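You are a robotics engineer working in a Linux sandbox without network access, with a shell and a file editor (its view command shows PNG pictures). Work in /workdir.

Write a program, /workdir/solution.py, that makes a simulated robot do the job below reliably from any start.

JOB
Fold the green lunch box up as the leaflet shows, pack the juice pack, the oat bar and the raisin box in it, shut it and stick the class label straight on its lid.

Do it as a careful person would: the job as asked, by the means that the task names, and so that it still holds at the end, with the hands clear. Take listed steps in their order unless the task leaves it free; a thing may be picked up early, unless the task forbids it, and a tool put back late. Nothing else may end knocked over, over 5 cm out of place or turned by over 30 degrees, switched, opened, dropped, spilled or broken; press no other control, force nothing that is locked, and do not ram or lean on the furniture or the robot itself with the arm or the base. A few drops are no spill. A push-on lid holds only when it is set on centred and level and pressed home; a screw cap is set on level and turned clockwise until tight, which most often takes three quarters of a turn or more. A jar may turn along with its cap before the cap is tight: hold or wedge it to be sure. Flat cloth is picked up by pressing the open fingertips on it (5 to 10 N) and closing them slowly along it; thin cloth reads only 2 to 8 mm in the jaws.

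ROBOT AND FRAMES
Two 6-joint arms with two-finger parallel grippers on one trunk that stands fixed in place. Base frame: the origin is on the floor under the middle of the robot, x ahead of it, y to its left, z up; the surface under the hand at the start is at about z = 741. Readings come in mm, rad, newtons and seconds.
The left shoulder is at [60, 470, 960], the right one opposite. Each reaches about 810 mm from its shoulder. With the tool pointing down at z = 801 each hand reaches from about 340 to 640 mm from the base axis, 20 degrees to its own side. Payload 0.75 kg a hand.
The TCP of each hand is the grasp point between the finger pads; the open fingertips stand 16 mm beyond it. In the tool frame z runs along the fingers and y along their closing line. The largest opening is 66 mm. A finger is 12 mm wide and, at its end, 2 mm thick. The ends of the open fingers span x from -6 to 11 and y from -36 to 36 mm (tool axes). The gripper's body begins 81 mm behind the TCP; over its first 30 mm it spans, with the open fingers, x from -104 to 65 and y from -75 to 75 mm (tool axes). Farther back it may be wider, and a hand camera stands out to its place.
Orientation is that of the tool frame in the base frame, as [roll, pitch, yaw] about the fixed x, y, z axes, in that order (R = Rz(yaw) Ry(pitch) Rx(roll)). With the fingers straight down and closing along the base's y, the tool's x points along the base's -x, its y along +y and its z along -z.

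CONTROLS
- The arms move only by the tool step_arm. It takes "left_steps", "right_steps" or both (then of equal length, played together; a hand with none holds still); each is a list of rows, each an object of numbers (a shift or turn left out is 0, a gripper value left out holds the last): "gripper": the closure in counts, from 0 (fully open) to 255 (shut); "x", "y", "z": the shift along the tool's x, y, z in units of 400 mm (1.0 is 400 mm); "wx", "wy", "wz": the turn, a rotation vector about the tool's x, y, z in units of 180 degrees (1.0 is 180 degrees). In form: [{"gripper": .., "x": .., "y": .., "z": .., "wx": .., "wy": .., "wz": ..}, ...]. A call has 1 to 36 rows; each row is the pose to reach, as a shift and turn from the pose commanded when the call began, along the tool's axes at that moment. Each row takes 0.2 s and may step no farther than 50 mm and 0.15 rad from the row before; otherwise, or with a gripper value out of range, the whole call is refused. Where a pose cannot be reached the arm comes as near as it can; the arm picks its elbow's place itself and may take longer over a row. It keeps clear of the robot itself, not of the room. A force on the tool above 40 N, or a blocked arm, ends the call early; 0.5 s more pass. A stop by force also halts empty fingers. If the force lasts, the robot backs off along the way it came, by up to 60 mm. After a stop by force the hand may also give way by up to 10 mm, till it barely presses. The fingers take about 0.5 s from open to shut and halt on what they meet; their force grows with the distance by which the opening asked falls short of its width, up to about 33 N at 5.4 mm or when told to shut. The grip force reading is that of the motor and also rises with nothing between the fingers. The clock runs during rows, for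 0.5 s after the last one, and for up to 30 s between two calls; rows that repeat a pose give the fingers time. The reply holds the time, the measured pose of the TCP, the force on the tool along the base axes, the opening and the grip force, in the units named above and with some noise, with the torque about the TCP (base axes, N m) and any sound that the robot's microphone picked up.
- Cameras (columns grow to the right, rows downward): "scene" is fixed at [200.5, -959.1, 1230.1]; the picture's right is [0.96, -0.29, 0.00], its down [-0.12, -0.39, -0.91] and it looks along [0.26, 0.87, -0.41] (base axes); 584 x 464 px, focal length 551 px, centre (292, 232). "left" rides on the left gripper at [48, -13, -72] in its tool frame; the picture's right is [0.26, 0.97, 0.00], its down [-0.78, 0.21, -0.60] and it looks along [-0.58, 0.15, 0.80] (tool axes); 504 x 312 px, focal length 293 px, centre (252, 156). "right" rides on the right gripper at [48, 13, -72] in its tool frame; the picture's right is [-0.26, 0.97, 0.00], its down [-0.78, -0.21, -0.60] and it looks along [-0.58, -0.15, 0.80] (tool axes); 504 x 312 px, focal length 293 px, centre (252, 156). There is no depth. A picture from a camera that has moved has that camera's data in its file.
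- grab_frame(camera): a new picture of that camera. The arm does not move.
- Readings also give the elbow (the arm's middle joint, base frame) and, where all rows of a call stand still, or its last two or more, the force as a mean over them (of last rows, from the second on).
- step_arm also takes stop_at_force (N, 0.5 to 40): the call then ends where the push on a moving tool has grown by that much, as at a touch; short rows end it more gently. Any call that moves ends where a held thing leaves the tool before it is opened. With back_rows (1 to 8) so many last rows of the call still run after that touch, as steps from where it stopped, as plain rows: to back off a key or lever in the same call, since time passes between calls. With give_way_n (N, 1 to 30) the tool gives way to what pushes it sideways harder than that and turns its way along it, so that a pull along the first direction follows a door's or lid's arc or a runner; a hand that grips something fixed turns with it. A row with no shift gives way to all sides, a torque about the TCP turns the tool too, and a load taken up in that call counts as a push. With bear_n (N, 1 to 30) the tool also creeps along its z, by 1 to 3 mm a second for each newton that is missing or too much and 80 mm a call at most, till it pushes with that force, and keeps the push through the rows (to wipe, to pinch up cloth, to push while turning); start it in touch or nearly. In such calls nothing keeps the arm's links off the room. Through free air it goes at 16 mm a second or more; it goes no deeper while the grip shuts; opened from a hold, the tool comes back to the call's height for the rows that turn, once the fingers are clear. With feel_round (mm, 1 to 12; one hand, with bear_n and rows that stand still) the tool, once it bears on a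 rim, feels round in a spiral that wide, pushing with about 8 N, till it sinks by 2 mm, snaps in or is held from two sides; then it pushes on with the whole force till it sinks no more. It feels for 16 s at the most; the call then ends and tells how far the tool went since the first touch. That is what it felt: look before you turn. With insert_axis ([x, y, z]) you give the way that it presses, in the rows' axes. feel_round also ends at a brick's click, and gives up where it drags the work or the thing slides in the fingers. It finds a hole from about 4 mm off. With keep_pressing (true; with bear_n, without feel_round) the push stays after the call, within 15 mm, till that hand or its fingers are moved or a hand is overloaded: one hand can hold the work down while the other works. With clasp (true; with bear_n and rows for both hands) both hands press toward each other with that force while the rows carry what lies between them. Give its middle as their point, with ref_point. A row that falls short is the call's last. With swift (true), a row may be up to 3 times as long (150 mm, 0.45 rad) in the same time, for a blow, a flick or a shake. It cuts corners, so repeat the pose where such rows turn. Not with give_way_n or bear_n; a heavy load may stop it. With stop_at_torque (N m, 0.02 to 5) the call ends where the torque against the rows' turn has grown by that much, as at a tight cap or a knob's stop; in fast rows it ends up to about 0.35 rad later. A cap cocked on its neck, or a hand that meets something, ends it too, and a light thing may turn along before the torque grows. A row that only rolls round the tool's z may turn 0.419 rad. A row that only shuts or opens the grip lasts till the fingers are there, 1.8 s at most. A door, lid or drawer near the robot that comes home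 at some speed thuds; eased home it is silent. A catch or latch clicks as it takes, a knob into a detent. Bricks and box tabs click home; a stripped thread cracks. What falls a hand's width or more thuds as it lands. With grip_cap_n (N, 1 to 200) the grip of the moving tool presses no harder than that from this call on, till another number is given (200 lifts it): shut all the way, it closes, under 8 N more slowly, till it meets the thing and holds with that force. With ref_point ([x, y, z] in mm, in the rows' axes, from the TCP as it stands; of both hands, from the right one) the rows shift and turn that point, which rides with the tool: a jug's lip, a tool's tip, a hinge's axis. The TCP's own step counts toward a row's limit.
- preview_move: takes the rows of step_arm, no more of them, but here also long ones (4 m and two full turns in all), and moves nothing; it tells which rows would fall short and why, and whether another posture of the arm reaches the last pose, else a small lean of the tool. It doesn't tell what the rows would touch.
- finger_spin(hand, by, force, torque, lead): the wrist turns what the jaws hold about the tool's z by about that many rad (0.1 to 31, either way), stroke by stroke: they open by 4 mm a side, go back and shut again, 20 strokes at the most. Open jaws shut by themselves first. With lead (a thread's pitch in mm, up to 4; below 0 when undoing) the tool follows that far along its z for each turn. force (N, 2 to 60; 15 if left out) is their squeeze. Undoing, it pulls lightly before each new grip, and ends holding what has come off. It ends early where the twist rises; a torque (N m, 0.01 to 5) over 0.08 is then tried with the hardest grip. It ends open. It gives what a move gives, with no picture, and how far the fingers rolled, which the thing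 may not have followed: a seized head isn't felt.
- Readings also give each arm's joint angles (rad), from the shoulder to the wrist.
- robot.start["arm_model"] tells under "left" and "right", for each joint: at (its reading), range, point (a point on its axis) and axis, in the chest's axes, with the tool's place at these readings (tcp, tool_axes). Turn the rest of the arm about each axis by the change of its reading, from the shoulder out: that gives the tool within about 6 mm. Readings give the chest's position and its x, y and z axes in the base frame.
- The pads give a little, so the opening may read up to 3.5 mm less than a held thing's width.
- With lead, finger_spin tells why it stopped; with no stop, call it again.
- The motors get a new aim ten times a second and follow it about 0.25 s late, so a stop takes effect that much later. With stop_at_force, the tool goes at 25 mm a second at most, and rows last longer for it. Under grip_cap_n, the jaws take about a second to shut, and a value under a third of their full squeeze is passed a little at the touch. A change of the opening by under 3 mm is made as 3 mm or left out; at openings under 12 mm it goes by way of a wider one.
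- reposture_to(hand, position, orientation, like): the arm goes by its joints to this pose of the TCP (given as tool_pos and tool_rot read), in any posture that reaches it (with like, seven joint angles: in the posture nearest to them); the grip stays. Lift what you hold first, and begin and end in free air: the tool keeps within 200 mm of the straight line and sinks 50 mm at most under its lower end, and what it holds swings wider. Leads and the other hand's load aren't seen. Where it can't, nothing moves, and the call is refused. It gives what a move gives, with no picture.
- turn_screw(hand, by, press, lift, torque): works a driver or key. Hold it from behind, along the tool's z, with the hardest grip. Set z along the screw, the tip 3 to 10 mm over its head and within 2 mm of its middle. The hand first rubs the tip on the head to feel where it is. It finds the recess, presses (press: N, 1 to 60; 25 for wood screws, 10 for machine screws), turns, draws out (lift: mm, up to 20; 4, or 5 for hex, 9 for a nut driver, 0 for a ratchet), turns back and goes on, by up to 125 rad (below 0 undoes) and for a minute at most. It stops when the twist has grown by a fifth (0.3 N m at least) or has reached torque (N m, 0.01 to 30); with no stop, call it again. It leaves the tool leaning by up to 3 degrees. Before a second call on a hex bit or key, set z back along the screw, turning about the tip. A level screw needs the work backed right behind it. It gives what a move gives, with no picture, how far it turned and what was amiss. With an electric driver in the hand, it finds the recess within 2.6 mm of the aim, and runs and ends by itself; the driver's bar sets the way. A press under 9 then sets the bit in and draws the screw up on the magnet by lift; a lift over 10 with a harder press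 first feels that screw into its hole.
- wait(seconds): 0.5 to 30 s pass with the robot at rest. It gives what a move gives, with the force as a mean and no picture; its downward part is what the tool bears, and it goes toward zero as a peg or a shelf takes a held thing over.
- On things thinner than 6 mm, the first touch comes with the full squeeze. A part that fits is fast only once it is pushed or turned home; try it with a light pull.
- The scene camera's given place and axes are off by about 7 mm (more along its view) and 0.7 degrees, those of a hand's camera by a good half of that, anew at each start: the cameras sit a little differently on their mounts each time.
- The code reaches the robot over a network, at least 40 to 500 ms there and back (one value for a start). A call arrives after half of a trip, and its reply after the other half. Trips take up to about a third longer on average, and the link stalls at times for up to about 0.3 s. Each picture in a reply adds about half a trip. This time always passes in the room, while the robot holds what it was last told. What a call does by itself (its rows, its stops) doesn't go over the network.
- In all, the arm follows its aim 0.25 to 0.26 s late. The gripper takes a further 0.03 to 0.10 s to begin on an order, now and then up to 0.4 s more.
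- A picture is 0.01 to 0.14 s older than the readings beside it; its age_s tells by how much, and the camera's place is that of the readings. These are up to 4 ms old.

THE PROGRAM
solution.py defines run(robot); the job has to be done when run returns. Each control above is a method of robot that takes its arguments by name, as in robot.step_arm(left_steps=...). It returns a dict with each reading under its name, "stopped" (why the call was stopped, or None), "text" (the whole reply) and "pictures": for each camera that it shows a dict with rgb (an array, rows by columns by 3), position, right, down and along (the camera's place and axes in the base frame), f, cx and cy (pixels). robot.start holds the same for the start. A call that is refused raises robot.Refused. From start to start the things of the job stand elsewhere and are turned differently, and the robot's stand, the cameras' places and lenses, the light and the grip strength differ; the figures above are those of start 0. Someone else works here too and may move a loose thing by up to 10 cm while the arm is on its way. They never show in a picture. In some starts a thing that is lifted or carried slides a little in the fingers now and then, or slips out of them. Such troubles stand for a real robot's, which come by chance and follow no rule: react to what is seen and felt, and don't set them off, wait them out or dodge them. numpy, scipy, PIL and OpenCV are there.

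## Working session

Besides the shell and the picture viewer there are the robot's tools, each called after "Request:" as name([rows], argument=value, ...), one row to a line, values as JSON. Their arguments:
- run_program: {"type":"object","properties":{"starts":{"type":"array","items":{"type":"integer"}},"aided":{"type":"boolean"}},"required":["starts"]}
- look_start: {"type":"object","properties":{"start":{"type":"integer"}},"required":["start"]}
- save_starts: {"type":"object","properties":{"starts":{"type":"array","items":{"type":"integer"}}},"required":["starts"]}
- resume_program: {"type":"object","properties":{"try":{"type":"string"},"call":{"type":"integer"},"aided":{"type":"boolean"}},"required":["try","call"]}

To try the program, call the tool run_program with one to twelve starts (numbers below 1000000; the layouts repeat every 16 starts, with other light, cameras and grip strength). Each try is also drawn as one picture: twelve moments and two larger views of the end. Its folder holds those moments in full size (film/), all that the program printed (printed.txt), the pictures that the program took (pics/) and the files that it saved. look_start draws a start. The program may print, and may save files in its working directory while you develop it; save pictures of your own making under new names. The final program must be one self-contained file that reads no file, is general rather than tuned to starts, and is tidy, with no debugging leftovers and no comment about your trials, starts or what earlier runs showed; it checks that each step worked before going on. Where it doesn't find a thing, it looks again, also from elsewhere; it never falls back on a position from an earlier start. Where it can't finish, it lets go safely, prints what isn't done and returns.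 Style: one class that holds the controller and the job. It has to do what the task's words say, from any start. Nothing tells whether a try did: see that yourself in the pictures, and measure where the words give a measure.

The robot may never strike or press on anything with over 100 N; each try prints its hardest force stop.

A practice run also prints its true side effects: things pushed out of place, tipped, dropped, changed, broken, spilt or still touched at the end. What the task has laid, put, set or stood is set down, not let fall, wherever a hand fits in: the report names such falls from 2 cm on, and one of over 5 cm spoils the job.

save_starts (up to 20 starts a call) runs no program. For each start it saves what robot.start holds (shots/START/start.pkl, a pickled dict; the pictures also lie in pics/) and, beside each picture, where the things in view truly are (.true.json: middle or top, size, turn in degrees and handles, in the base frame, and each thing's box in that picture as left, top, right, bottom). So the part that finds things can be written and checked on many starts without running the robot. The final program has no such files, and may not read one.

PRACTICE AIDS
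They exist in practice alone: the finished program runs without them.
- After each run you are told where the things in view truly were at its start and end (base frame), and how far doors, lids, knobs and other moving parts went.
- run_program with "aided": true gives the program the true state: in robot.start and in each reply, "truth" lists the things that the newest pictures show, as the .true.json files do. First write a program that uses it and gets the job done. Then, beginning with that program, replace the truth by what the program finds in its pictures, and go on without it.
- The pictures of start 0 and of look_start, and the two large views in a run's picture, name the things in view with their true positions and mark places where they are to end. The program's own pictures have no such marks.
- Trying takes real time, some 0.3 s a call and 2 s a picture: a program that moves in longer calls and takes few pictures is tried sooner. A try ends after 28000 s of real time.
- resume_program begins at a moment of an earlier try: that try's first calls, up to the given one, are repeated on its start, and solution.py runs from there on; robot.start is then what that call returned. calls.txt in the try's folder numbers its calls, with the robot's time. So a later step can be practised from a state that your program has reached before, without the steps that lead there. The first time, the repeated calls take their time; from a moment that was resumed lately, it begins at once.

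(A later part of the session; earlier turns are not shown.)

```bash
cd /workdir/dev && cat src/00_head.py src/20_world.py src/40_plan.py
```

```text
"""Folds the lunch box, packs it, shuts it and labels it.

Lengths are in mm, joint angles in rad, all other angles in degrees; poses are 4x4 matrices.
The box frame lies under the middle of the floor: x along the long side, y toward the lid, z up.
"""
import contextlib
import itertools
from collections import Counter, namedtuple
from functools import partial
from types import SimpleNamespace

import cv2
import numpy as np
from numpy.linalg import inv, norm
from scipy import sparse
from scipy.ndimage import distance_transform_edt
from scipy.sparse.csgraph import dijkstra
from scipy.spatial import ConvexHull, cKDTree
from scipy.spatial.transform import Rotation

X, Y, Z = np.eye(3)
ORIGIN = np.zeros(3)


def vec(*values):
    return np.array(values, float)


def unit(v):
    return v / np.maximum(norm(v, axis=-1, keepdims=True), 1e-12)


def sin(degrees):
    return np.sin(np.radians(degrees))


def cos(degrees):
    return np.cos(np.radians(degrees))


def polar(radius, degrees):
    return radius * vec(cos(degrees), sin(degrees))


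def wrap(angle, period=360):
    return (angle + period / 2) % period - period / 2


def bearing(v):
    return np.degrees(np.arctan2(v[1], v[0]))


def shift(v):
    pose = np.eye(4)
    pose[:3, 3] = v
    return pose


def turn(axis, degrees=1.0, about=ORIGIN):
    pose = np.eye(4)
    pose[:3, :3] = cv2.Rodrigues(np.radians(degrees) * axis)[0]
    pose[:3, 3] = about - pose[:3, :3] @ about
    return pose


def frame(origin, z, y):
    """The pose with this origin and z axis whose y axis is as near to y as can be."""
    z = unit(z)
    y = unit(y - z * (y @ z))
    pose = shift(origin)
    pose[:3, :3] = np.c_[np.cross(y, z), y, z]
    return pose


def apply(pose, points):
    return points @ pose[:3, :3].T + pose[:3, 3]


def standing(places, height):
    """The level poses at places (x, y, yaw)."""
    poses = np.tile(np.eye(4), (len(places), 1, 1))
    poses[:, :2, 0], poses[:, :2, 1] = polar(1, places[:, 2]).T, polar(1, places[:, 2] + 90).T
    poses[:, :2, 3], poses[:, 2, 3] = places[:, :2], height
    return poses


def turn_between(a, b):
    """Rotation vector (degrees, in the axes of a) that takes pose a to pose b."""
    return np.degrees(cv2.Rodrigues(a[:3, :3].T @ b[:3, :3])[0].ravel())


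def blend(a, b, share):
    pose = a @ turn(turn_between(a, b), share)
    pose[:3, 3] += share * (b[:3, 3] - a[:3, 3])
    return pose


def corners(xs, ys, zs):
    return np.array(list(itertools.product(xs, ys, zs)), float)


def spread(low, high, spacing):
    return np.linspace(low, high, int(np.ceil(abs(high - low) / spacing)) + 1)


def through(*keys, spacing=6.0):
    """Rows of numbers that run through the key rows in even steps."""
    keys = np.array(keys, float)
    return np.vstack([keys[:1]] + [np.linspace(a, b, int(np.abs(b - a).max() / spacing) + 2)[1:] for a, b in zip(keys, keys[1:])])


def in_batches(function, items, size=400):
    return np.concatenate([function(items[i:i + size]) for i in range(0, max(len(items), 1), size)])


def thinned(points, spacing):
    return points[np.unique(np.round(points / spacing) @ (1e8, 1e4, 1), return_index=True)[1]]


def solid(points, spacing=12.0):
    """A convex body: its corners, its bounding planes and a cloud of points on its surface."""
    hull = ConvexHull(points)
    cloud = []
    for a, b, c in points[hull.simplices]:
        n = int(np.ceil(max(norm(b - a), norm(c - a), norm(c - b)) / spacing))
        i, j = np.triu_indices(n + 1)
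        cloud.append(a + np.outer(i, b - a) / n + np.outer(n - j, c - a) / n)
    return SimpleNamespace(corners=points, planes=np.unique(hull.equations.round(3), axis=0),
                           cloud=thinned(np.vstack([points] + cloud), 0.7 * spacing))


def block(size):
    return solid(corners(*np.outer(size, (-0.5, 0.5))))


def choices(**options):
    """All combinations of the options, those of the earliest values first."""
    picks = sorted(itertools.product(*(range(len(v)) for v in options.values())), key=sum)
    return [{name: values[i] for (name, values), i in zip(options.items(), pick)} for pick in picks]


# The arms.
HANDS = ('left', 'right')
SHOULDER = {'left': vec(60.1, 470, 960.1), 'right': vec(60.1, -470, 960.1)}
JOINT_SIGN = {'left': vec(-1, 1, 1, -1, 1, -1), 'right': np.ones(6)}
UPPER_ARM, ELBOW_OFFSET, FOREARM, HAND = 305.8, 0.1962, 300.0, 199.8
JOINT_LOW = vec(-2.2, -1.7, 0.42, -2.98, -1.77, -2.98)
JOINT_HIGH = vec(2.2, 1.2, 3.0, 2.98, 2.15, 2.98)
SOFTNESS = vec(0, 2.89, 2.03, 15, 10, 40) / 1e6
JOINT_AXES = (2, 1, 1, 2, 1, 2)
PARKED = vec(0, -0.9, 2.45, 0, 1.0, 0)
OPEN = 66.0
TIP = vec(2.5, 0, 16)
GENTLE_GRIP, JUICE_GRIP, FULL_GRIP = 5.5, 7.9, 200
MOUNT = {hand: turn(Z, skew) @ frame(vec(50, 0, -73), vec(-0.597, 0, 0.802), -X) for hand, skew in zip(HANDS, (-15, 15))}

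# The blank, lying flat: panel -> (parent, direction away from the crease, crease's distance, outline for x >= 0).
CARD = 3.0
LID_TOP = 60.0
SETTING_TIME = 8
MIDDLE_PANELS = {
    'floor': (None, Y, 0, [(97, -54), (97, 54)]),
    'front': ('floor', -Y, 54, [(0, -101), (5.5, -102.5), (9.5, -106.5), (11, -112.7), (96.5, -112.7), (96.5, -54)]),
    'back': ('floor', Y, 54, [(96.5, 54), (96.5, 113.3)]),
    'lid': ('back', Y, 112, [(88.5, 112), (88.5, 218.5)]),
    'flap': ('lid', Y, 216.5, [(82.8, 216.5), (82.6, 254.1), (77, 264.9), (65.8, 271.3)]),
}
SIDE_PANELS = {
    'front ear': ('front', X, 95, [(95, -110.6), (120.7, -109.1), (145.7, -95), (145.8, -61.5), (141, -56.7), (95, -58.1)]),
    'back ear': ('back', X, 95, [(95, 58.1), (141, 56.7), (145.8, 61.5), (145.7, 95), (120.7, 109.1), (95, 110.6)]),
    'outer': ('floor', X, 98.2, [(98.2, -56), (158, -55.3), (158, 55.3), (98.2, 56)]),
    'top': ('outer', X, 156.2, [(156.2, -51.5), (163, -51.3), (163, 51.3), (156.2, 51.5)]),
    'inner': ('top', X, 163, [(163, -51.3), (221, -48.2), (221, 48.2), (163, 51.3)]),
    'wing': ('lid', X, 87, [(87, 115.1), (102.1, 120.5), (112.3, 128), (122.8, 139), (136.9, 160.6), (136.9, 194.8), (87, 212.7)]),
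}
SIDES = {'left': -1, 'right': 1}
LOCKED = {'front': 89, 'back': 89, 'front ear': 90, 'back ear': 90, 'outer': 90, 'top': 81, 'inner': 98}
INNER, OUTER = 1, -1

# The sizes of the food.
FOOD = {'juice pack': vec(45, 78, 30), 'raisin box': vec(42, 60, 18), 'oat bar': vec(32, 84, 17)}

# The label lies on the feeder, its header toward +y; the leaflet leans back toward +x.
LABEL = corners((-30, 30), (-40, 40), (0,))
FEEDER = corners((-60, 60), (-17, 102), (-75, 0))
LEAFLET = np.array([(0, 211, 3), (0, -211, 3), (152, -211, 266), (152, 211, 266)], float)

# What things look like from above: patches (half width, lowest y, highest y, colour), painted in turn. The first is the ground.
GREY, CREAM, WHITE = (128, 128, 128), (240, 232, 200), (240, 240, 240)
PRINTS = {
    'juice pack': [(34, -50, 50, GREY), (22.5, -39, 39, (240, 130, 40)), (16, 24, 38, (60, 55, 45)), (16, 3, 18, (245, 185, 140)),
                   (18.5, -29, -3, CREAM), (6, -25, -10, (245, 175, 70))],
    'raisin box': [(32, -41, 41, GREY), (21, -30, 30, (120, 45, 150)), (21, 23, 30, (200, 185, 205)), (17.5, -5, 16.5, CREAM),
                   (17, -17, -11, (175, 140, 190))],
    'oat bar': [(27, -53, 50, GREY), (16, -42, 42, (30, 95, 180)), (16, 25, 42, WHITE), (7, 0, 22, (165, 190, 220)), (11.5, -30, -5, CREAM)],
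    'feeder': [(48, -8, 58, (80, 80, 85)), (30, -40, 40, WHITE), (30, 20.5, 40, (90, 185, 100))],
    'label': [(40, -48, 48, (70, 140, 80)), (30, -40, 40, WHITE), (30, 20.5, 40, (90, 185, 100))],
}
HEIGHTS = {**{name: size[2] for name, size in FOOD.items()}, 'feeder': -FEEDER[0, 2], 'label': LID_TOP}

# The estimate: the box's place on the table, its creases, then a block of errors for each camera.
BOX_X, BOX_Y, TABLE, YAW, TIPPED = range(5)
PLACE = [BOX_X, BOX_Y, YAW]
CREASES = slice(5, 21)
BLOCK = {'left': 21, 'right': 34, 'scene': 47}
STATES = 60

# A stroke of one hand. plan(**variant) gives its legs, each a list of (pose, opening) waypoints, and act(legs, **variant)
# runs them. The hand may meet the moving panels and the things it is touching; the points in support must lie on the table,
# and those in swept must be free for the card to pass (both in the box frame). Its subject is looked at once more before it begins.
# It can be made only where the stroke that it comes after can be made too. Its tilts are the poses that it tips the box through.
Stroke = namedtuple('Stroke', 'name plan act variants moving touching support swept hands subject after tilts',
                    defaults=((), (), ORIGIN[None], ORIGIN[None], HANDS, 'box', None, ()))

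# What the fingers hold, its pose in the tool frame, and a maker of the stroke that puts it down again.
Load = namedtuple('Load', 'name body pose put_back')


class Setback(Exception):
    """A step did not go as it should."""


class Slipped(Setback):
    """What the fingers held has left them."""


class LunchBoxJob:
    """The controller of both arms, what is known of the scene, and the steps of the job."""

    def __init__(self, robot):
        self.robot = robot
        self.reply = robot.start
        self.random = np.random.default_rng(0)
        self.aim = {hand: self.read_joints(hand) for hand in HANDS}
        self.command = {hand: self.read_pose(hand) for hand in HANDS}
        self.friction = {hand: np.zeros(6) for hand in HANDS}
        self.opening = {hand: OPEN for hand in HANDS}
        self.hand = 'left'
        self.workers = list(HANDS)
        self.load = None
        self.push = 0.0
        self.adrift = set()
        self.clicks = 0
        self.done = set()
        self.tries, self.ways_tried, self.setbacks = Counter(), Counter(), 0
        self.build_robot()
        self.build_blank()
        self.things = {}
        self.middle, self.on_table, self.table = None, [], None
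        self.packed = {}
        self.casts = {camera: [] for camera in BLOCK}
        self.state = np.zeros(STATES)
        self.state[TABLE] = 741
        arm = [2.0] * 6 + [0.4] * 3 + [3.0] * 3 + [0.7]
        scene = [1e-3] * 6 + [0.7] * 3 + [6.0, 6.0, 12.0, 0.7]
        self.covariance = np.diag(np.r_[30, 30, 8, 8, 0.01, [0.3] * 16, arm, arm, scene] ** 2)

    # ---- The shapes of the robot, the box and the other things ----

    def build_robot(self):
        finger = np.vstack([corners((-2.4, 7.4), (0, 2), (16,)), corners((-26, 38), (5, 27), (-42, -70))])
        self.fingers = {side: solid(finger * vec(1, side, 1)) for side in (-1, 1)}
        self.gripper = [solid(corners((-22, 28), (-75, 75), (-100, -68))),
                        solid(corners((-40, 30), (-32, 32), (-200, -95))),
                        solid(np.array([(x, y, z) for y in (-24, 24) for x, z in
                                        ((-40, -136), (-40, -118), (-63, -96), (-105, -113), (-94, -138))], float))]
        self.lens = {hand: solid(corners((33, 65), (y - 14, y + 14), (-92, -64))) for hand, y in zip(HANDS, (-13, 13))}
        self.upper_arm = solid(corners((-65, 35), (-40, 40), (140, UPPER_ARM + 25)), 25)
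        self.forearm = solid(corners((-28, 28), (-36, 36), (-FOREARM, 22)), 25)
        self.plate = solid(corners((-100, 180), (-592, 592), (775, 836)), 18)
        self.pedestal = solid(corners((-75, 75), (-75, 75), (-125, 20)), 25)

    def build_blank(self):
        self.panels = {}
        for name, (parent, out, distance, half) in MIDDLE_PANELS.items():
            self.add_panel(name, parent, out, distance, half + [(-x, y) for x, y in half[::-1] if x])
        for side, sign in SIDES.items():
            for name, (parent, out, distance, outline) in SIDE_PANELS.items():
                parent = parent if parent in MIDDLE_PANELS else f'{side} {parent}'
                self.add_panel(f'{side} {name}', parent, sign * out, distance, [(sign * x, y) for x, y in outline[::sign]])
        for child in list(self.panels.values())[1:]:
            for panel, other in itertools.permutations((child, self.panels[child.parent])):
                joined = [cv2.pointPolygonTest(other.outline, tuple(point[:2]), False) >= 0 for point in panel.rim + 2.5 * panel.outward]
                panel.creases[joined] = child.index

    def add_panel(self, name, parent, out, distance, outline):
        flat = np.c_[outline, np.zeros(len(outline))]
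        rim, outward = [], []
        for a, b in zip(flat, np.roll(flat, -1, axis=0)):
            for share in spread(0, 1, 5 / norm(b - a))[1:-1]:
                rim.append(a + share * (b - a))
                outward.append(np.cross(unit(b - a), Z))
        index = CREASES.start + len(self.panels) - 1
        self.panels[name] = SimpleNamespace(
            parent=parent, index=index, chain=self.panels[parent].chain + [index] if parent else [],
            out=out, axis=np.cross(out, Z), pivot=out * distance + CARD / 2 * Z, length=(flat @ out).max() - distance,
            outline=np.float32(outline), rim=np.array(rim), outward=np.array(outward), creases=np.zeros(len(rim), int),
            body=solid(np.vstack([flat, flat + CARD * Z]), 10))

    def angle(self, name):
        return self.state[self.panels[name].index]

    def bent(self, angles, state=None):
        """The estimate, or a guess, with some creases at other angles."""
        state = (self.state if state is None else state).copy()
        for name, angle in angles.items():
            state[self.panels[name].index] = angle
        return state

    def panel_poses(self, state=None):
        """For each panel, the pose that takes it from the flat blank to where it is."""
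        state = self.state if state is None else state
        poses = {}
        for name, panel in self.panels.items():
            if panel.parent:
                poses[name] = poses[panel.parent] @ turn(panel.axis, state[panel.index], panel.pivot)
            else:
                poses[name] = self.footing(state) @ turn(-X, state[TIPPED], self.panels['back'].pivot)
        return poses

    def footing(self, state=None):
        """The box frame as it is with the floor on the table."""
        state = self.state if state is None else state
        return shift(state[:3]) @ turn(Z, state[YAW])

    def box_bodies(self, state=None, without=()):
        return [(self.panels[name].body, pose) for name, pose in self.panel_poses(state).items() if name not in without]

    def hand_bodies(self, hand, tool):
        return [(body, tool) for body in [self.lens[hand]] + self.gripper]

    def finger_bodies(self, tool, opening):
        return [(body, tool @ shift(side * opening / 2 * Y)) for side, body in self.fingers.items()]

    def arm_bodies(self, hand, q, opening=None):
        """The lens, the gripper and the arm, and with an opening the fingers and their load too."""
        _, upper, _, rolled, _, tool = self.links(hand, q)
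        bodies = self.hand_bodies(hand, tool) + [(self.forearm, rolled), (self.upper_arm, upper)]
        if opening is not None:
            bodies += self.finger_bodies(tool, opening)
            if self.load and hand == self.hand:
< truncated lines 342-422 >
...hand, qs[-1])

    def park(self, hand):
        if np.abs(self.posture(hand) - PARKED).max() > 0.15:
            self.hand = hand
            self.travel(hand, PARKED, OPEN)

    def look(self, target, toward=Z, distance=210.0, insist=4.0, hand=None, roll=None):
        """A hand camera's picture of the target, from as near to the given side as is handy."""
        hand = hand or self.hand
        sides = [unit(toward)] + [vec(cos(a) * cos(e), sin(a) * cos(e), sin(e)) for e in (78, 60, 42) for a in range(0, 360, 30)]
        cameras = np.array([frame(target + distance * side, -side, vec(1, 0.1, 0.01)) @ turn(Z, spin)
                            for side in sides for spin in range(0, 360, 30)])
        qs = self.inverse(hand, cameras @ inv(MOUNT[hand]), 1)
        cost = norm(qs - self.posture(hand), axis=1) + insist * norm(cameras[:, :3, 2] + unit(toward), axis=1)
        if roll is not None:
            cost += 2 * np.abs(qs[:, 5] - roll)
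        points = np.vstack([self.obstacles(hand), self.cloud(self.box_bodies())])
        for i in np.argsort(cost):
            if self.joint_room(qs[i:i + 1]) > 0 and qs[i, 2] > 0.65 and self.clearance(hand, qs[i], OPEN, points) > 22:
                self.travel(hand, qs[i], OPEN)
                return self.snap(hand)
        raise Setback('there is no place to look from')

    @staticmethod
    def at_tip(pose, opening, finger=0):
        """The waypoint that puts the tip of a finger (-1 or 1), or the point between the tips, at a pose."""
        return pose @ shift(-TIP - finger * opening / 2 * Y), opening

    def stroke_is_clear(self, hand, qs, openings, things, panels):
        """The whole hand keeps off the things; all but the fingers keeps off the table and these panels."""
        return all(self.gap(self.arm_bodies(hand, qs[i], openings[i]), things) > 7 and self.clearance(hand, qs[i], None, panels) > 0.5
                   for i in self.random.permutation(len(qs)))

    def review(self, doubts=None, slide=6.0):
        """Looks what a stroke has done to the box, from more sides if the first look shows too little."""
        self.loosen(slide, 3.0)
        views = [self.snap(self.hand)]
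        for attempt, side in enumerate((None, 60, -60, 20, -100, 100)):
            if attempt == 3:
                self.park(self.hand)
                self.find_box([self.snap('scene')])
            if attempt:
                middle = self.cloud(self.box_bodies()).mean(0)
                views.append(self.look(middle, apply(turn(Z, self.state[YAW] + side), vec(0, -0.7, 1)), 300))
            some = [self.snap('scene')] + views[-2:]
            if (attempt > 1 or sum(self.agreement(view, self.state, self.panels)[0] for view in some) > 100) and self.observe(some, doubts):
                if attempt > 1 or all(self.explains(some, self.state, 0.5, name) for name in doubts or ()):
                    return
        raise Setback('the box cannot be made out')

    def course(self, legs):
        """The poses and openings of a whole stroke, in coarse steps."""
        waypoints = sum(legs.values(), [])
        return self.rows(waypoints[:1] + waypoints, swing=12)

    def placed(self, place):
        """The estimate with the box at another place (x, y, yaw)."""
        state = self.state.copy()
        state[PLACE] = place
        return state

    def choose(self, stroke, margin=0.0):
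        """The stroke with a hand, a first posture and a variant that make it; None if there are none."""
        if self.overlap(self.footing()[None], stroke.support)[0] < -10 or self.gap(self.room_bodies(), apply(self.footing(), stroke.swept)) < 4:
            return None
        panels = self.cloud(self.box_bodies(without=stroke.moving))
        options = []
        for rank, variant in enumerate(stroke.variants):
            poses, openings = self.course(stroke.plan(**variant))
            for hand, bend in itertools.product(*self.ways_for(stroke)):
                qs = self.inverse(hand, poses, bend)
                room = self.joint_room(qs)
                if room > margin and self.arm_is_free(stroke, variant, hand, np.eye(4)[None])[0]:
                    cost = 0.2 * rank / len(stroke.variants) - min(room, 0.25) + 0.01 * norm(qs[0] - self.posture(hand))
                    cost += 0.08 * self.ways_tried[stroke.name, hand, str(variant)]
                    options.append((cost, hand, qs, openings, variant))
        for _, hand, qs, openings, variant in sorted(options, key=lambda option: option[0]):
            if self.stroke_is_clear(hand, qs, openings, self.obstacles(hand, stroke.touching, PARKED), panels):
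                return (stroke, hand, qs[0], variant) if not stroke.after or self.choose(stroke.after) else None
        return None

    def perform(self, *strokes, may_shift=True):
        """Makes one of the strokes, once the hand has seen from close by, or from elsewhere, that its subject is still there."""
        confirmed = False
        for _ in range(5):
            stroke, hand, q, variant = self.get_ready(strokes, may_shift)
            if stroke.after:
                self.perform(stroke.after, may_shift=False)
                return self.perform(stroke._replace(after=None), may_shift=False)
            planned, opening = stroke.plan(**variant)['enter'][0]
            self.travel(hand, q, opening)
            ready = self.sees(stroke.subject) or confirmed
            if not ready:
                self.review() if stroke.subject == 'box' else self.seek(stroke.subject)
            legs = stroke.plan(**variant)
            confirmed = norm(legs['enter'][0][0][:3, 3] - planned[:3, 3]) < 15
            if ready and confirmed:
                self.tries[stroke.name] += 1
                self.ways_tried[stroke.name, hand, str(variant)] += 1
                return stroke.act(legs, **variant)
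        raise Setback(f'nothing stays in sight to {strokes[0].name}')

    def overlap(self, poses, points):
        """For each pose of the points, how far they lie within the part of the table that is known."""
        moved = poses[:, :2] @ np.insert(points, 3, 1, axis=1).T
        return -(self.table[:, :2] @ moved + self.table[:, 2:]).max((1, 2))

    def room_map(self, cloud):
        """Gives a function that tells for many moves of some points roughly how far they keep from a cloud of others."""
        corner, free = vec(-400, -800, self.state[TABLE] - 4), np.ones((180, 250, 40), bool)

        def cells(moves, points):
            moved = np.float32(moves[:, :3] / 8) @ np.float32(np.insert(points, 3, 1, axis=1).T)
            return tuple(np.clip(np.int32(moved[:, i] - corner[i] / 8), 0, size - 1) for i, size in enumerate(free.shape))

        free[cells(np.eye(4)[None], cloud)] = False
        distance = 8 * distance_transform_edt(free)
        return lambda moves, points: in_batches(lambda some: distance[cells(some, points)].min(1), moves)

    def scope(self, stroke, moves, distance, only=None):
        """For each way to make a stroke (or only one leg): its joint room and first posture after each move of the box."""
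        panels = self.cloud(self.box_bodies(without=stroke.moving))
        supported = (self.overlap(moves @ self.footing(), stroke.support) > 0) & (distance(moves @ self.footing(), stroke.swept) > 14)
        hands, bends = self.ways_for(stroke)
        for variant, hand in itertools.product(stroke.variants, hands):
            poses, openings = self.course({name: leg for name, leg in stroke.plan(**variant).items() if only in (None, name)})
            bodies = [body for pose in poses for body in self.hand_bodies(hand, pose)]
            clear = min(self.gap(bodies, panels, 2), self.cloud(bodies)[:, 2].min() - self.state[TABLE]) > 1
            bodies += [body for waypoint in zip(poses, openings) for body in self.finger_bodies(*waypoint)]
            swept = thinned(self.cloud(bodies), 22)
            least = distance(np.eye(4)[None], swept)[0]
            if least > 19 or not self.choose(stroke._replace(variants=[variant], hands=[hand])):
                least = 19
            for bend in bends:
                first = self.inverse(hand, moves @ poses[0], bend)
                room = self.joint_room(first[:, None]) * supported * clear
                for some in poses[::5] + [np.array(poses)]:
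                    room[room > 0] = in_batches(lambda moved: self.joint_room(self.inverse(hand, moved @ some, bend)), moves[room > 0, None])
                room[room > 0] *= distance(moves[room > 0], swept) >= max(least, 1)
                room[room > 0] *= self.arm_is_free(stroke, variant, hand, moves[room > 0])
                yield room, first

    def make_way(self, strokes, reach, margin):
        """Slides the box toward the nearest place within reach where one of the strokes can be made, as far as one grip goes."""
        room = self.cloud(self.room_bodies() + [(self.pedestal, shift(place)) for place in SHOULDER.values()])
        state, distance = self.state, self.room_map(room[cKDTree(self.cloud(self.box_bodies())).query(room)[0] > 20])
        span, turns = (40, 1) if 'lid' in self.done else (reach // 20, 36)
        cells = corners(range(2 * span + 1), range(2 * span + 1), range(turns))
        places = state[PLACE] + (cells - (span, span, 0)) * (20, 20, 10)
        moves = standing(places, state[TABLE]) @ inv(self.footing())
        leeway = np.minimum(distance(moves, thinned(self.cloud(self.box_bodies()), 18)),
                            self.overlap(moves @ self.footing(), self.panels['floor'].body.corners) + 30)
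        here = (cells == (span, span, 0)).all(1)
        free = leeway >= min(leeway[here][0], margin)
        cells, places, moves, here, cramp = cells[free], places[free], moves[free], here[free], np.maximum(40 - leeway[free], 0)
        graph, layers = self.slide_graph(cells, moves, cramp, distance)
        count, (cost, previous) = len(cells), dijkstra(graph, True, here.argmax(), True)
        rooms = np.array([self.room_for(stroke, moves, distance) for stroke in strokes])
        stretch = np.min([norm(places[:, :2] - shoulder[:2], axis=1) for shoulder in SHOULDER.values()], 0).clip(440)
        cost = np.where((rooms.max(0) > 0.05) & ~here, cost[:count] + 5 * cramp + 3 * stretch - 1500 * rooms.sum(0), np.inf)
        for _ in range(25):
            path = [cost.argmin()]
            if np.isinf(cost[path[0]]):
                break
            self.state = self.placed(places[path[0]])
            possible = any(self.choose(stroke, 0.04) for stroke in strokes)
            self.state = state
            cost[np.abs(cells - cells[path[0]]).max(1) <= 1] = np.inf
            while previous[path[0]] >= 0:
                path.insert(0, previous[path[0]])
            held = np.array(list(itertools.takewhile(lambda node: node >= count, path[1:])))
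            slide = layers[held[0] // count](places[held % count])
            if possible and self.choose(slide):
                self.perform(slide, may_shift=False)
                return True
        return False

    def expect(self, angles, spread=40, slide=12):
        """Looks how near some creases have come to the angles that a stroke should have left them at."""
        self.state = self.bent(angles)
        self.review({name: angle + spread for name, angle in angles.items()}, slide)

    def slide_graph(self, cells, moves, cramp, distance):
        """The efforts of sliding the box between cells: one layer of nodes for the box let go, and one for each grip on it."""
        pairs = cKDTree(cells, boxsize=(99, 99, 36)).query_pairs(1.5, output_type='ndarray')
        a, b = np.vstack([pairs, pairs[:, ::-1]]).T
        effort = norm(wrap(cells[a] - cells[b], 36), axis=1) * (10 + cramp[a] + cramp[b])
        count = len(cells)

        def links(starts, ends, efforts):
            return sparse.csr_matrix((np.float32(efforts), (starts, ends)), (count, 999 * count))

        layers, parts = [None], [links([], [], [])]
        for way in (self.sliding, self.dragging):
            stroke = way(self.state[PLACE][None])
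            for (start, _), (room, posture) in zip(self.scope(stroke, moves, distance), self.scope(stroke, moves, distance, 'leave')):
                taken, held, base = np.flatnonzero(start > 0.03), np.flatnonzero(room > 0.03), len(layers) * count
                follows = (np.minimum(room[a], room[b]) > 0.03) & ((cells[a, 2] == cells[b, 2]) | (way == self.sliding))
                follows[follows] = np.abs(posture[a[follows]] - posture[b[follows]]).max(1) < 0.5
                if len(taken):
                    parts[0] += links(taken, taken + base, 400 - 200 * start[taken])
                    parts.append(links(a[follows], b[follows] + base, effort[follows]) + links(held, held, np.ones(len(held))))
                    layers.append(way)
        graph = sparse.vstack(parts)
        graph.resize(len(layers) * count, len(layers) * count)
        return graph, layers

    def get_ready(self, strokes, may_shift=True):
        """Chooses the first of the strokes that is within reach, sliding the box till there is one."""
        for _ in range(8):
            choice = next(filter(None, map(self.choose, strokes)), None)
            if choice:
                return choice
            if not may_shift:
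                break
            if not (self.make_way(strokes, 280, 15) or 'room' in self.done and self.make_way(strokes, 480, 10)):
                if 'room' in self.done:
                    raise Setback(f'there is no room to {strokes[0].name}')
                self.make_room()
                return self.get_ready(strokes)
        raise Setback(f'the hand cannot get there to {strokes[0].name}')

    def arm_is_free(self, stroke, variant, hand, moves):
        """For each move of the box: whether the arm keeps off it while the stroke tips it over."""
        free = np.ones(len(moves), bool)
        for tilt in stroke.tilts:
            held = inv(self.footing() @ stroke.tilts[-1]) @ stroke.plan(**variant)['lead'][-1][0]
            boxes = moves @ self.footing() @ tilt
            waist, rise = np.degrees(self.inverse(hand, boxes @ held, 1)[:, :2] + (0, ELBOW_OFFSET)).T
            upper_arm = UPPER_ARM * np.c_[polar(sin(rise), waist).T, cos(rise)]
            shoulder, elbow = (np.einsum('nji,nj->ni', boxes[:, :3, :3], SHOULDER[hand] + way - boxes[:, :3, 3]) for way in (0, upper_arm))
            line = np.vstack([np.linspace(elbow, end, 9) for end in (shoulder, apply(held, -HAND * Z))])
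            card = cKDTree(apply(inv(self.footing()), self.cloud(self.box_bodies())))
            free &= np.isinf(card.query(line, distance_upper_bound=52)[0]).all(0)
        return free

    def ways_for(self, stroke):
        """The hands and wrist bends that may make a stroke. The wrist must not flip over with food in the fingers."""
        hands = [hand for hand in stroke.hands if hand in self.workers or len(stroke.hands) == 1]
        return hands, (1,) if set(stroke.touching) & set(FOOD) else (1, -1)
```

```bash
cd /workdir/dev && cat core.py; cat /tmp/mw.py; sed -n 58,118p src/20_world.py
```

```text
import glob,pickle,json,sys,time
SRC=''.join(open(f).read() for f in sorted(glob.glob('/workdir/dev/src/*.py')))
open('/tmp/core_all.py','w').write(SRC)
exec(compile(SRC,'/tmp/core_all.py','exec'))
np.set_printoptions(precision=2,suppress=True,linewidth=200)
def fake(start): return LunchBoxJob(SimpleNamespace(start=start))
def overlay(j,v,state=None,k=2):
    state=j.state if state is None else state
    im=cv2.resize(np.uint8(np.clip(v.rgb,0,255))[...,::-1],None,fx=k,fy=k,interpolation=cv2.INTER_CUBIC)
    P,u,n,w,_=j.edges(v,state,j.panels)
    if len(u):
        o,c=j.match(v,u,n,1)
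        for a,oo,cc in zip(u,o,c): cv2.circle(im,tuple(map(int,np.round((a+.5)*k-.5))),1,(0,255,255) if cc>.2 and abs(oo)<2 else (0,0,255),-1)
    return im
def sheet(ims,cols,out='/tmp/m.png'):
    h=max(i.shape[0] for i in ims);w=max(i.shape[1] for i in ims)
    W=np.zeros((h*((len(ims)+cols-1)//cols),w*min(cols,len(ims)),3),np.uint8)
    for k,i in enumerate(ims): W[h*(k//cols):][:i.shape[0],w*(k%cols):][:,:i.shape[1]]=i
    cv2.imwrite(out,W)
def truth(i):
    T={}
    for f in glob.glob(f'/workdir/shots/{i}/pics/*.true.json'):
        for t in json.load(open(f))['things']: T[t['name']]=t
    return T
class Replay:
    def __init__(s,name):
        s.dir=min(glob.glob(f'/workdir/runs/{name}*'),key=len); s.log=pickle.load(open(s.dir+'/log.pkl','rb')); s.j=fake(next(iter(s.log['pics'].values()))['reply']); s.j.workers=list(HANDS)
    def view(s,n,cam):
        e=s.log['pics'][n,cam]; s.j.reply=e['reply']
        F=sorted(glob.glob(s.dir+'/pics/*.png'),key=lambda f:int(f.split('/')[-1].split('_')[0])); K=[int(l.split()[0]) for l in open(s.dir+'/calls.txt') if 'grab_frame' in l]; f=F[K.index(n)-len(K)]; assert cam in f.split('/')[-1]
        return s.j.prepare(cam,dict(e['pic'],rgb=cv2.imread(f)[...,::-1]))
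    def load(s,k):
        o=s.o=s.log['obs'][k]; j=s.j; j.state=o['state'].copy(); j.covariance=o['cov'].copy(); j.casts={c:list(x)*5 for c,x in o['casts'].items()}
        j.things={n:SimpleNamespace(body=solid(c),pose=p) for n,(c,p) in pickle.loads(o['things']).items()}
        return [s.view(*v) for v in o['views']]
    def at(s,mark):
        d=pickle.loads(s.log['ck'][mark]); s.j.__dict__.update(d); j=s.j
        for h in HANDS: j.reply=dict(j.reply,**{h+'_joint angles':np.insert(j.aim[h]*JOINT_SIGN[h],2,0)})
        return j
def why(j,st,hands=None,lim=-0.3):
    panels=j.cloud(j.box_bodies(without=st.moving))
    for v in st.variants[:40]:
        poses,op=j.course(st.plan(**v))
        for hand in hands or j.ways_for(st)[0]:
            for b in(1,-1):
                qs=j.inverse(hand,poses,b); room=j.joint_room(qs)
                if room>lim:
                    other=HANDS[hand=='left']
                    O=dict({n:j.cloud([(t.body,t.pose)]) for n,t in j.things.items() if n not in st.touching},plate=j.cloud(j.room_bodies()[:1]),ped=j.cloud([(j.pedestal,shift(SHOULDER[hand]))]),arm=j.cloud(j.arm_bodies(other,PARKED,OPEN)))
                    g={n:min(j.gap(j.arm_bodies(hand,q,o),P) for q,o in zip(qs,op)) for n,P in O.items()}
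                    m=np.minimum(qs-JOINT_LOW,JOINT_HIGH-qs).min(0)
                    print(*[x if isinstance(x,str) else np.round(x[:2,3] if np.ndim(x)==2 else x) for x in v.values()],hand,b,'room %.2f j%d'%(room,m.argmin()),{n:round(x) for n,x in g.items() if x<8},'clear %.0f'%min(j.clearance(hand,q,None,panels) for q in qs))
def mockat(i,mark='end'):
    j=fake(pickle.load(open(f'/workdir/shots/{i}/start.pkl','rb'))); j.__dict__.update(pickle.loads(pickle.load(open(f'/tmp/mock{i}/log.pkl','rb'))['ck'][mark]))
    for h in HANDS: j.reply=dict(j.reply,**{h+'_joint angles':np.insert(j.aim[h]*JOINT_SIGN[h],2,0)})
    return j
def plan_view(j,extra=None,k=.35):
    im=np.full((int(1200*k),int(1900*k),3),255,np.uint8); f=lambda P:np.int32(np.c_[(950-P[:,1])*k,(1100-P[:,0])*k])
    cv2.polylines(im,[cv2.convexHull(f(np.array(j.on_table)))],True,(200,150,0))
    for b,p in j.room_bodies()+[(j.pedestal,shift(s)) for s in SHOULDER.values()]: cv2.polylines(im,[cv2.convexHull(f(apply(p,b.corners)))],True,(0,0,200))
    for b,p in j.box_bodies(): cv2.polylines(im,[cv2.convexHull(f(apply(p,b.corners)))],True,(0,140,0))
    if extra is not None:
        for u in f(extra): cv2.circle(im,tuple(map(int,u)),1,(0,0,0),-1)
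    return im
def chart(self,strokes,margin=7,turn=0):
    state, distance = self.state, self.room_map(self.room_bodies() + [(self.pedestal, shift(place)) for place in SHOULDER.values()])
    span, turns = (14, 36)
    cells = corners(range(2 * span + 1), range(2 * span + 1), range(turns))
    places = state[PLACE] + (cells - (span, span, 0)) * (20, 20, 10)
    moves = standing(places, state[TABLE]) @ inv(self.footing())
    leeway = np.minimum(distance(moves, thinned(self.cloud(self.box_bodies()), 18)), self.overlap(moves @ self.footing(), self.panels['floor'].body.corners) + 30)
    here = (cells == (span, span, 0)).all(1)
    free = leeway >= min(leeway[here][0], margin)
    cells, places, moves, here, cramp = cells[free], places[free], moves[free], here[free], np.maximum(40 - leeway[free], 0)
    graph, layers = self.slide_graph(cells, moves, cramp, distance)
    count, (cost, previous) = len(cells), csgraph.dijkstra(graph, True, here.argmax(), True)
    rooms = np.array([self.room_for(stroke, moves, distance) for stroke in strokes]).max(0)
    G=np.full((29,29),' '); A=np.full((29,29),' ')
    for c,k,r in zip(np.int32(cells),cost,rooms):
        ch='.+o#'[int(np.isfinite(k))+2*(r>.05)]
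        if c[2]==turn: G[28-c[0],28-c[1]]=ch
        if ' .+o#'.index(ch)>' .+o#'.index(A[28-c[0],28-c[1]]): A[28-c[0],28-c[1]]=ch
    print('\n'.join(''.join(a)+'|'+''.join(b) for a,b in zip(G,A) if (b!=' ').any()))
            if panel.parent:
                poses[name] = poses[panel.parent] @ turn(panel.axis, state[panel.index], panel.pivot)
            else:
                poses[name] = self.footing(state) @ turn(-X, state[TIPPED], self.panels['back'].pivot)
        return poses

    def footing(self, state=None):
        """The box frame as it is with the floor on the table."""
        state = self.state if state is None else state
        return shift(state[:3]) @ turn(Z, state[YAW])

    def box_bodies(self, state=None, without=()):
        return [(self.panels[name].body, pose) for name, pose in self.panel_poses(state).items() if name not in without]

    def hand_bodies(self, hand, tool):
        return [(body, tool) for body in [self.lens[hand]] + self.gripper]

    def finger_bodies(self, tool, opening):
        return [(body, tool @ shift(side * opening / 2 * Y)) for side, body in self.fingers.items()]

    def arm_bodies(self, hand, q, opening=None):
        """The lens, the gripper and the arm, and with an opening the fingers and their load too."""
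        _, upper, _, rolled, _, tool = self.links(hand, q)
        bodies = self.hand_bodies(hand, tool) + [(self.forearm, rolled), (self.upper_arm, upper)]
        if opening is not None:
            bodies += self.finger_bodies(tool, opening)
            if self.load and hand == self.hand:
                bodies.append((self.load.body, tool @ self.load.pose))
        return bodies

    def room_bodies(self, without=()):
        """The robot's stand and all things but the box."""
        return [(self.plate, np.eye(4))] + [(thing.body, thing.pose) for name, thing in self.things.items() if name not in without]

    @staticmethod
    def cloud(bodies):
        return np.vstack([np.zeros((0, 3))] + [apply(pose, body.cloud) for body, pose in bodies])

    @staticmethod
    def gap(bodies, points, enough=30.0):
        """The least distance, up to enough, from the points to the bodies; below zero inside them."""
        for body, pose in bodies:
            local = (points - pose[:3, 3]) @ pose[:3, :3]
            near = local[((local > body.corners.min(0) - abs(enough)) & (local < body.corners.max(0) + abs(enough))).all(1)]
            if len(near):
                enough = min(enough, (near @ body.planes[:, :3].T + body.planes[:, 3]).max(1).min())
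        return enough

    @staticmethod
    def hidden(eye, points, bodies, margin=0.0):
        """Which of the points lie behind one of the bodies, grown by a margin."""
        result = np.zeros(len(points), bool)
        for body, pose in bodies:
            normals = body.planes[:, :3] @ pose[:3, :3].T
            height = (normals @ (eye - pose[:3, 3]) + body.planes[:, 3] - margin)[:, None]
            rate = normals @ (points - eye).T
            crossing = -height / np.where(rate == 0, 1e-9, rate)
            enter = np.where(rate < 0, crossing, 0).max(0, initial=0)
            result |= enter < np.where(rate >= 0, crossing, 1).min(0, initial=1)
        return result
```

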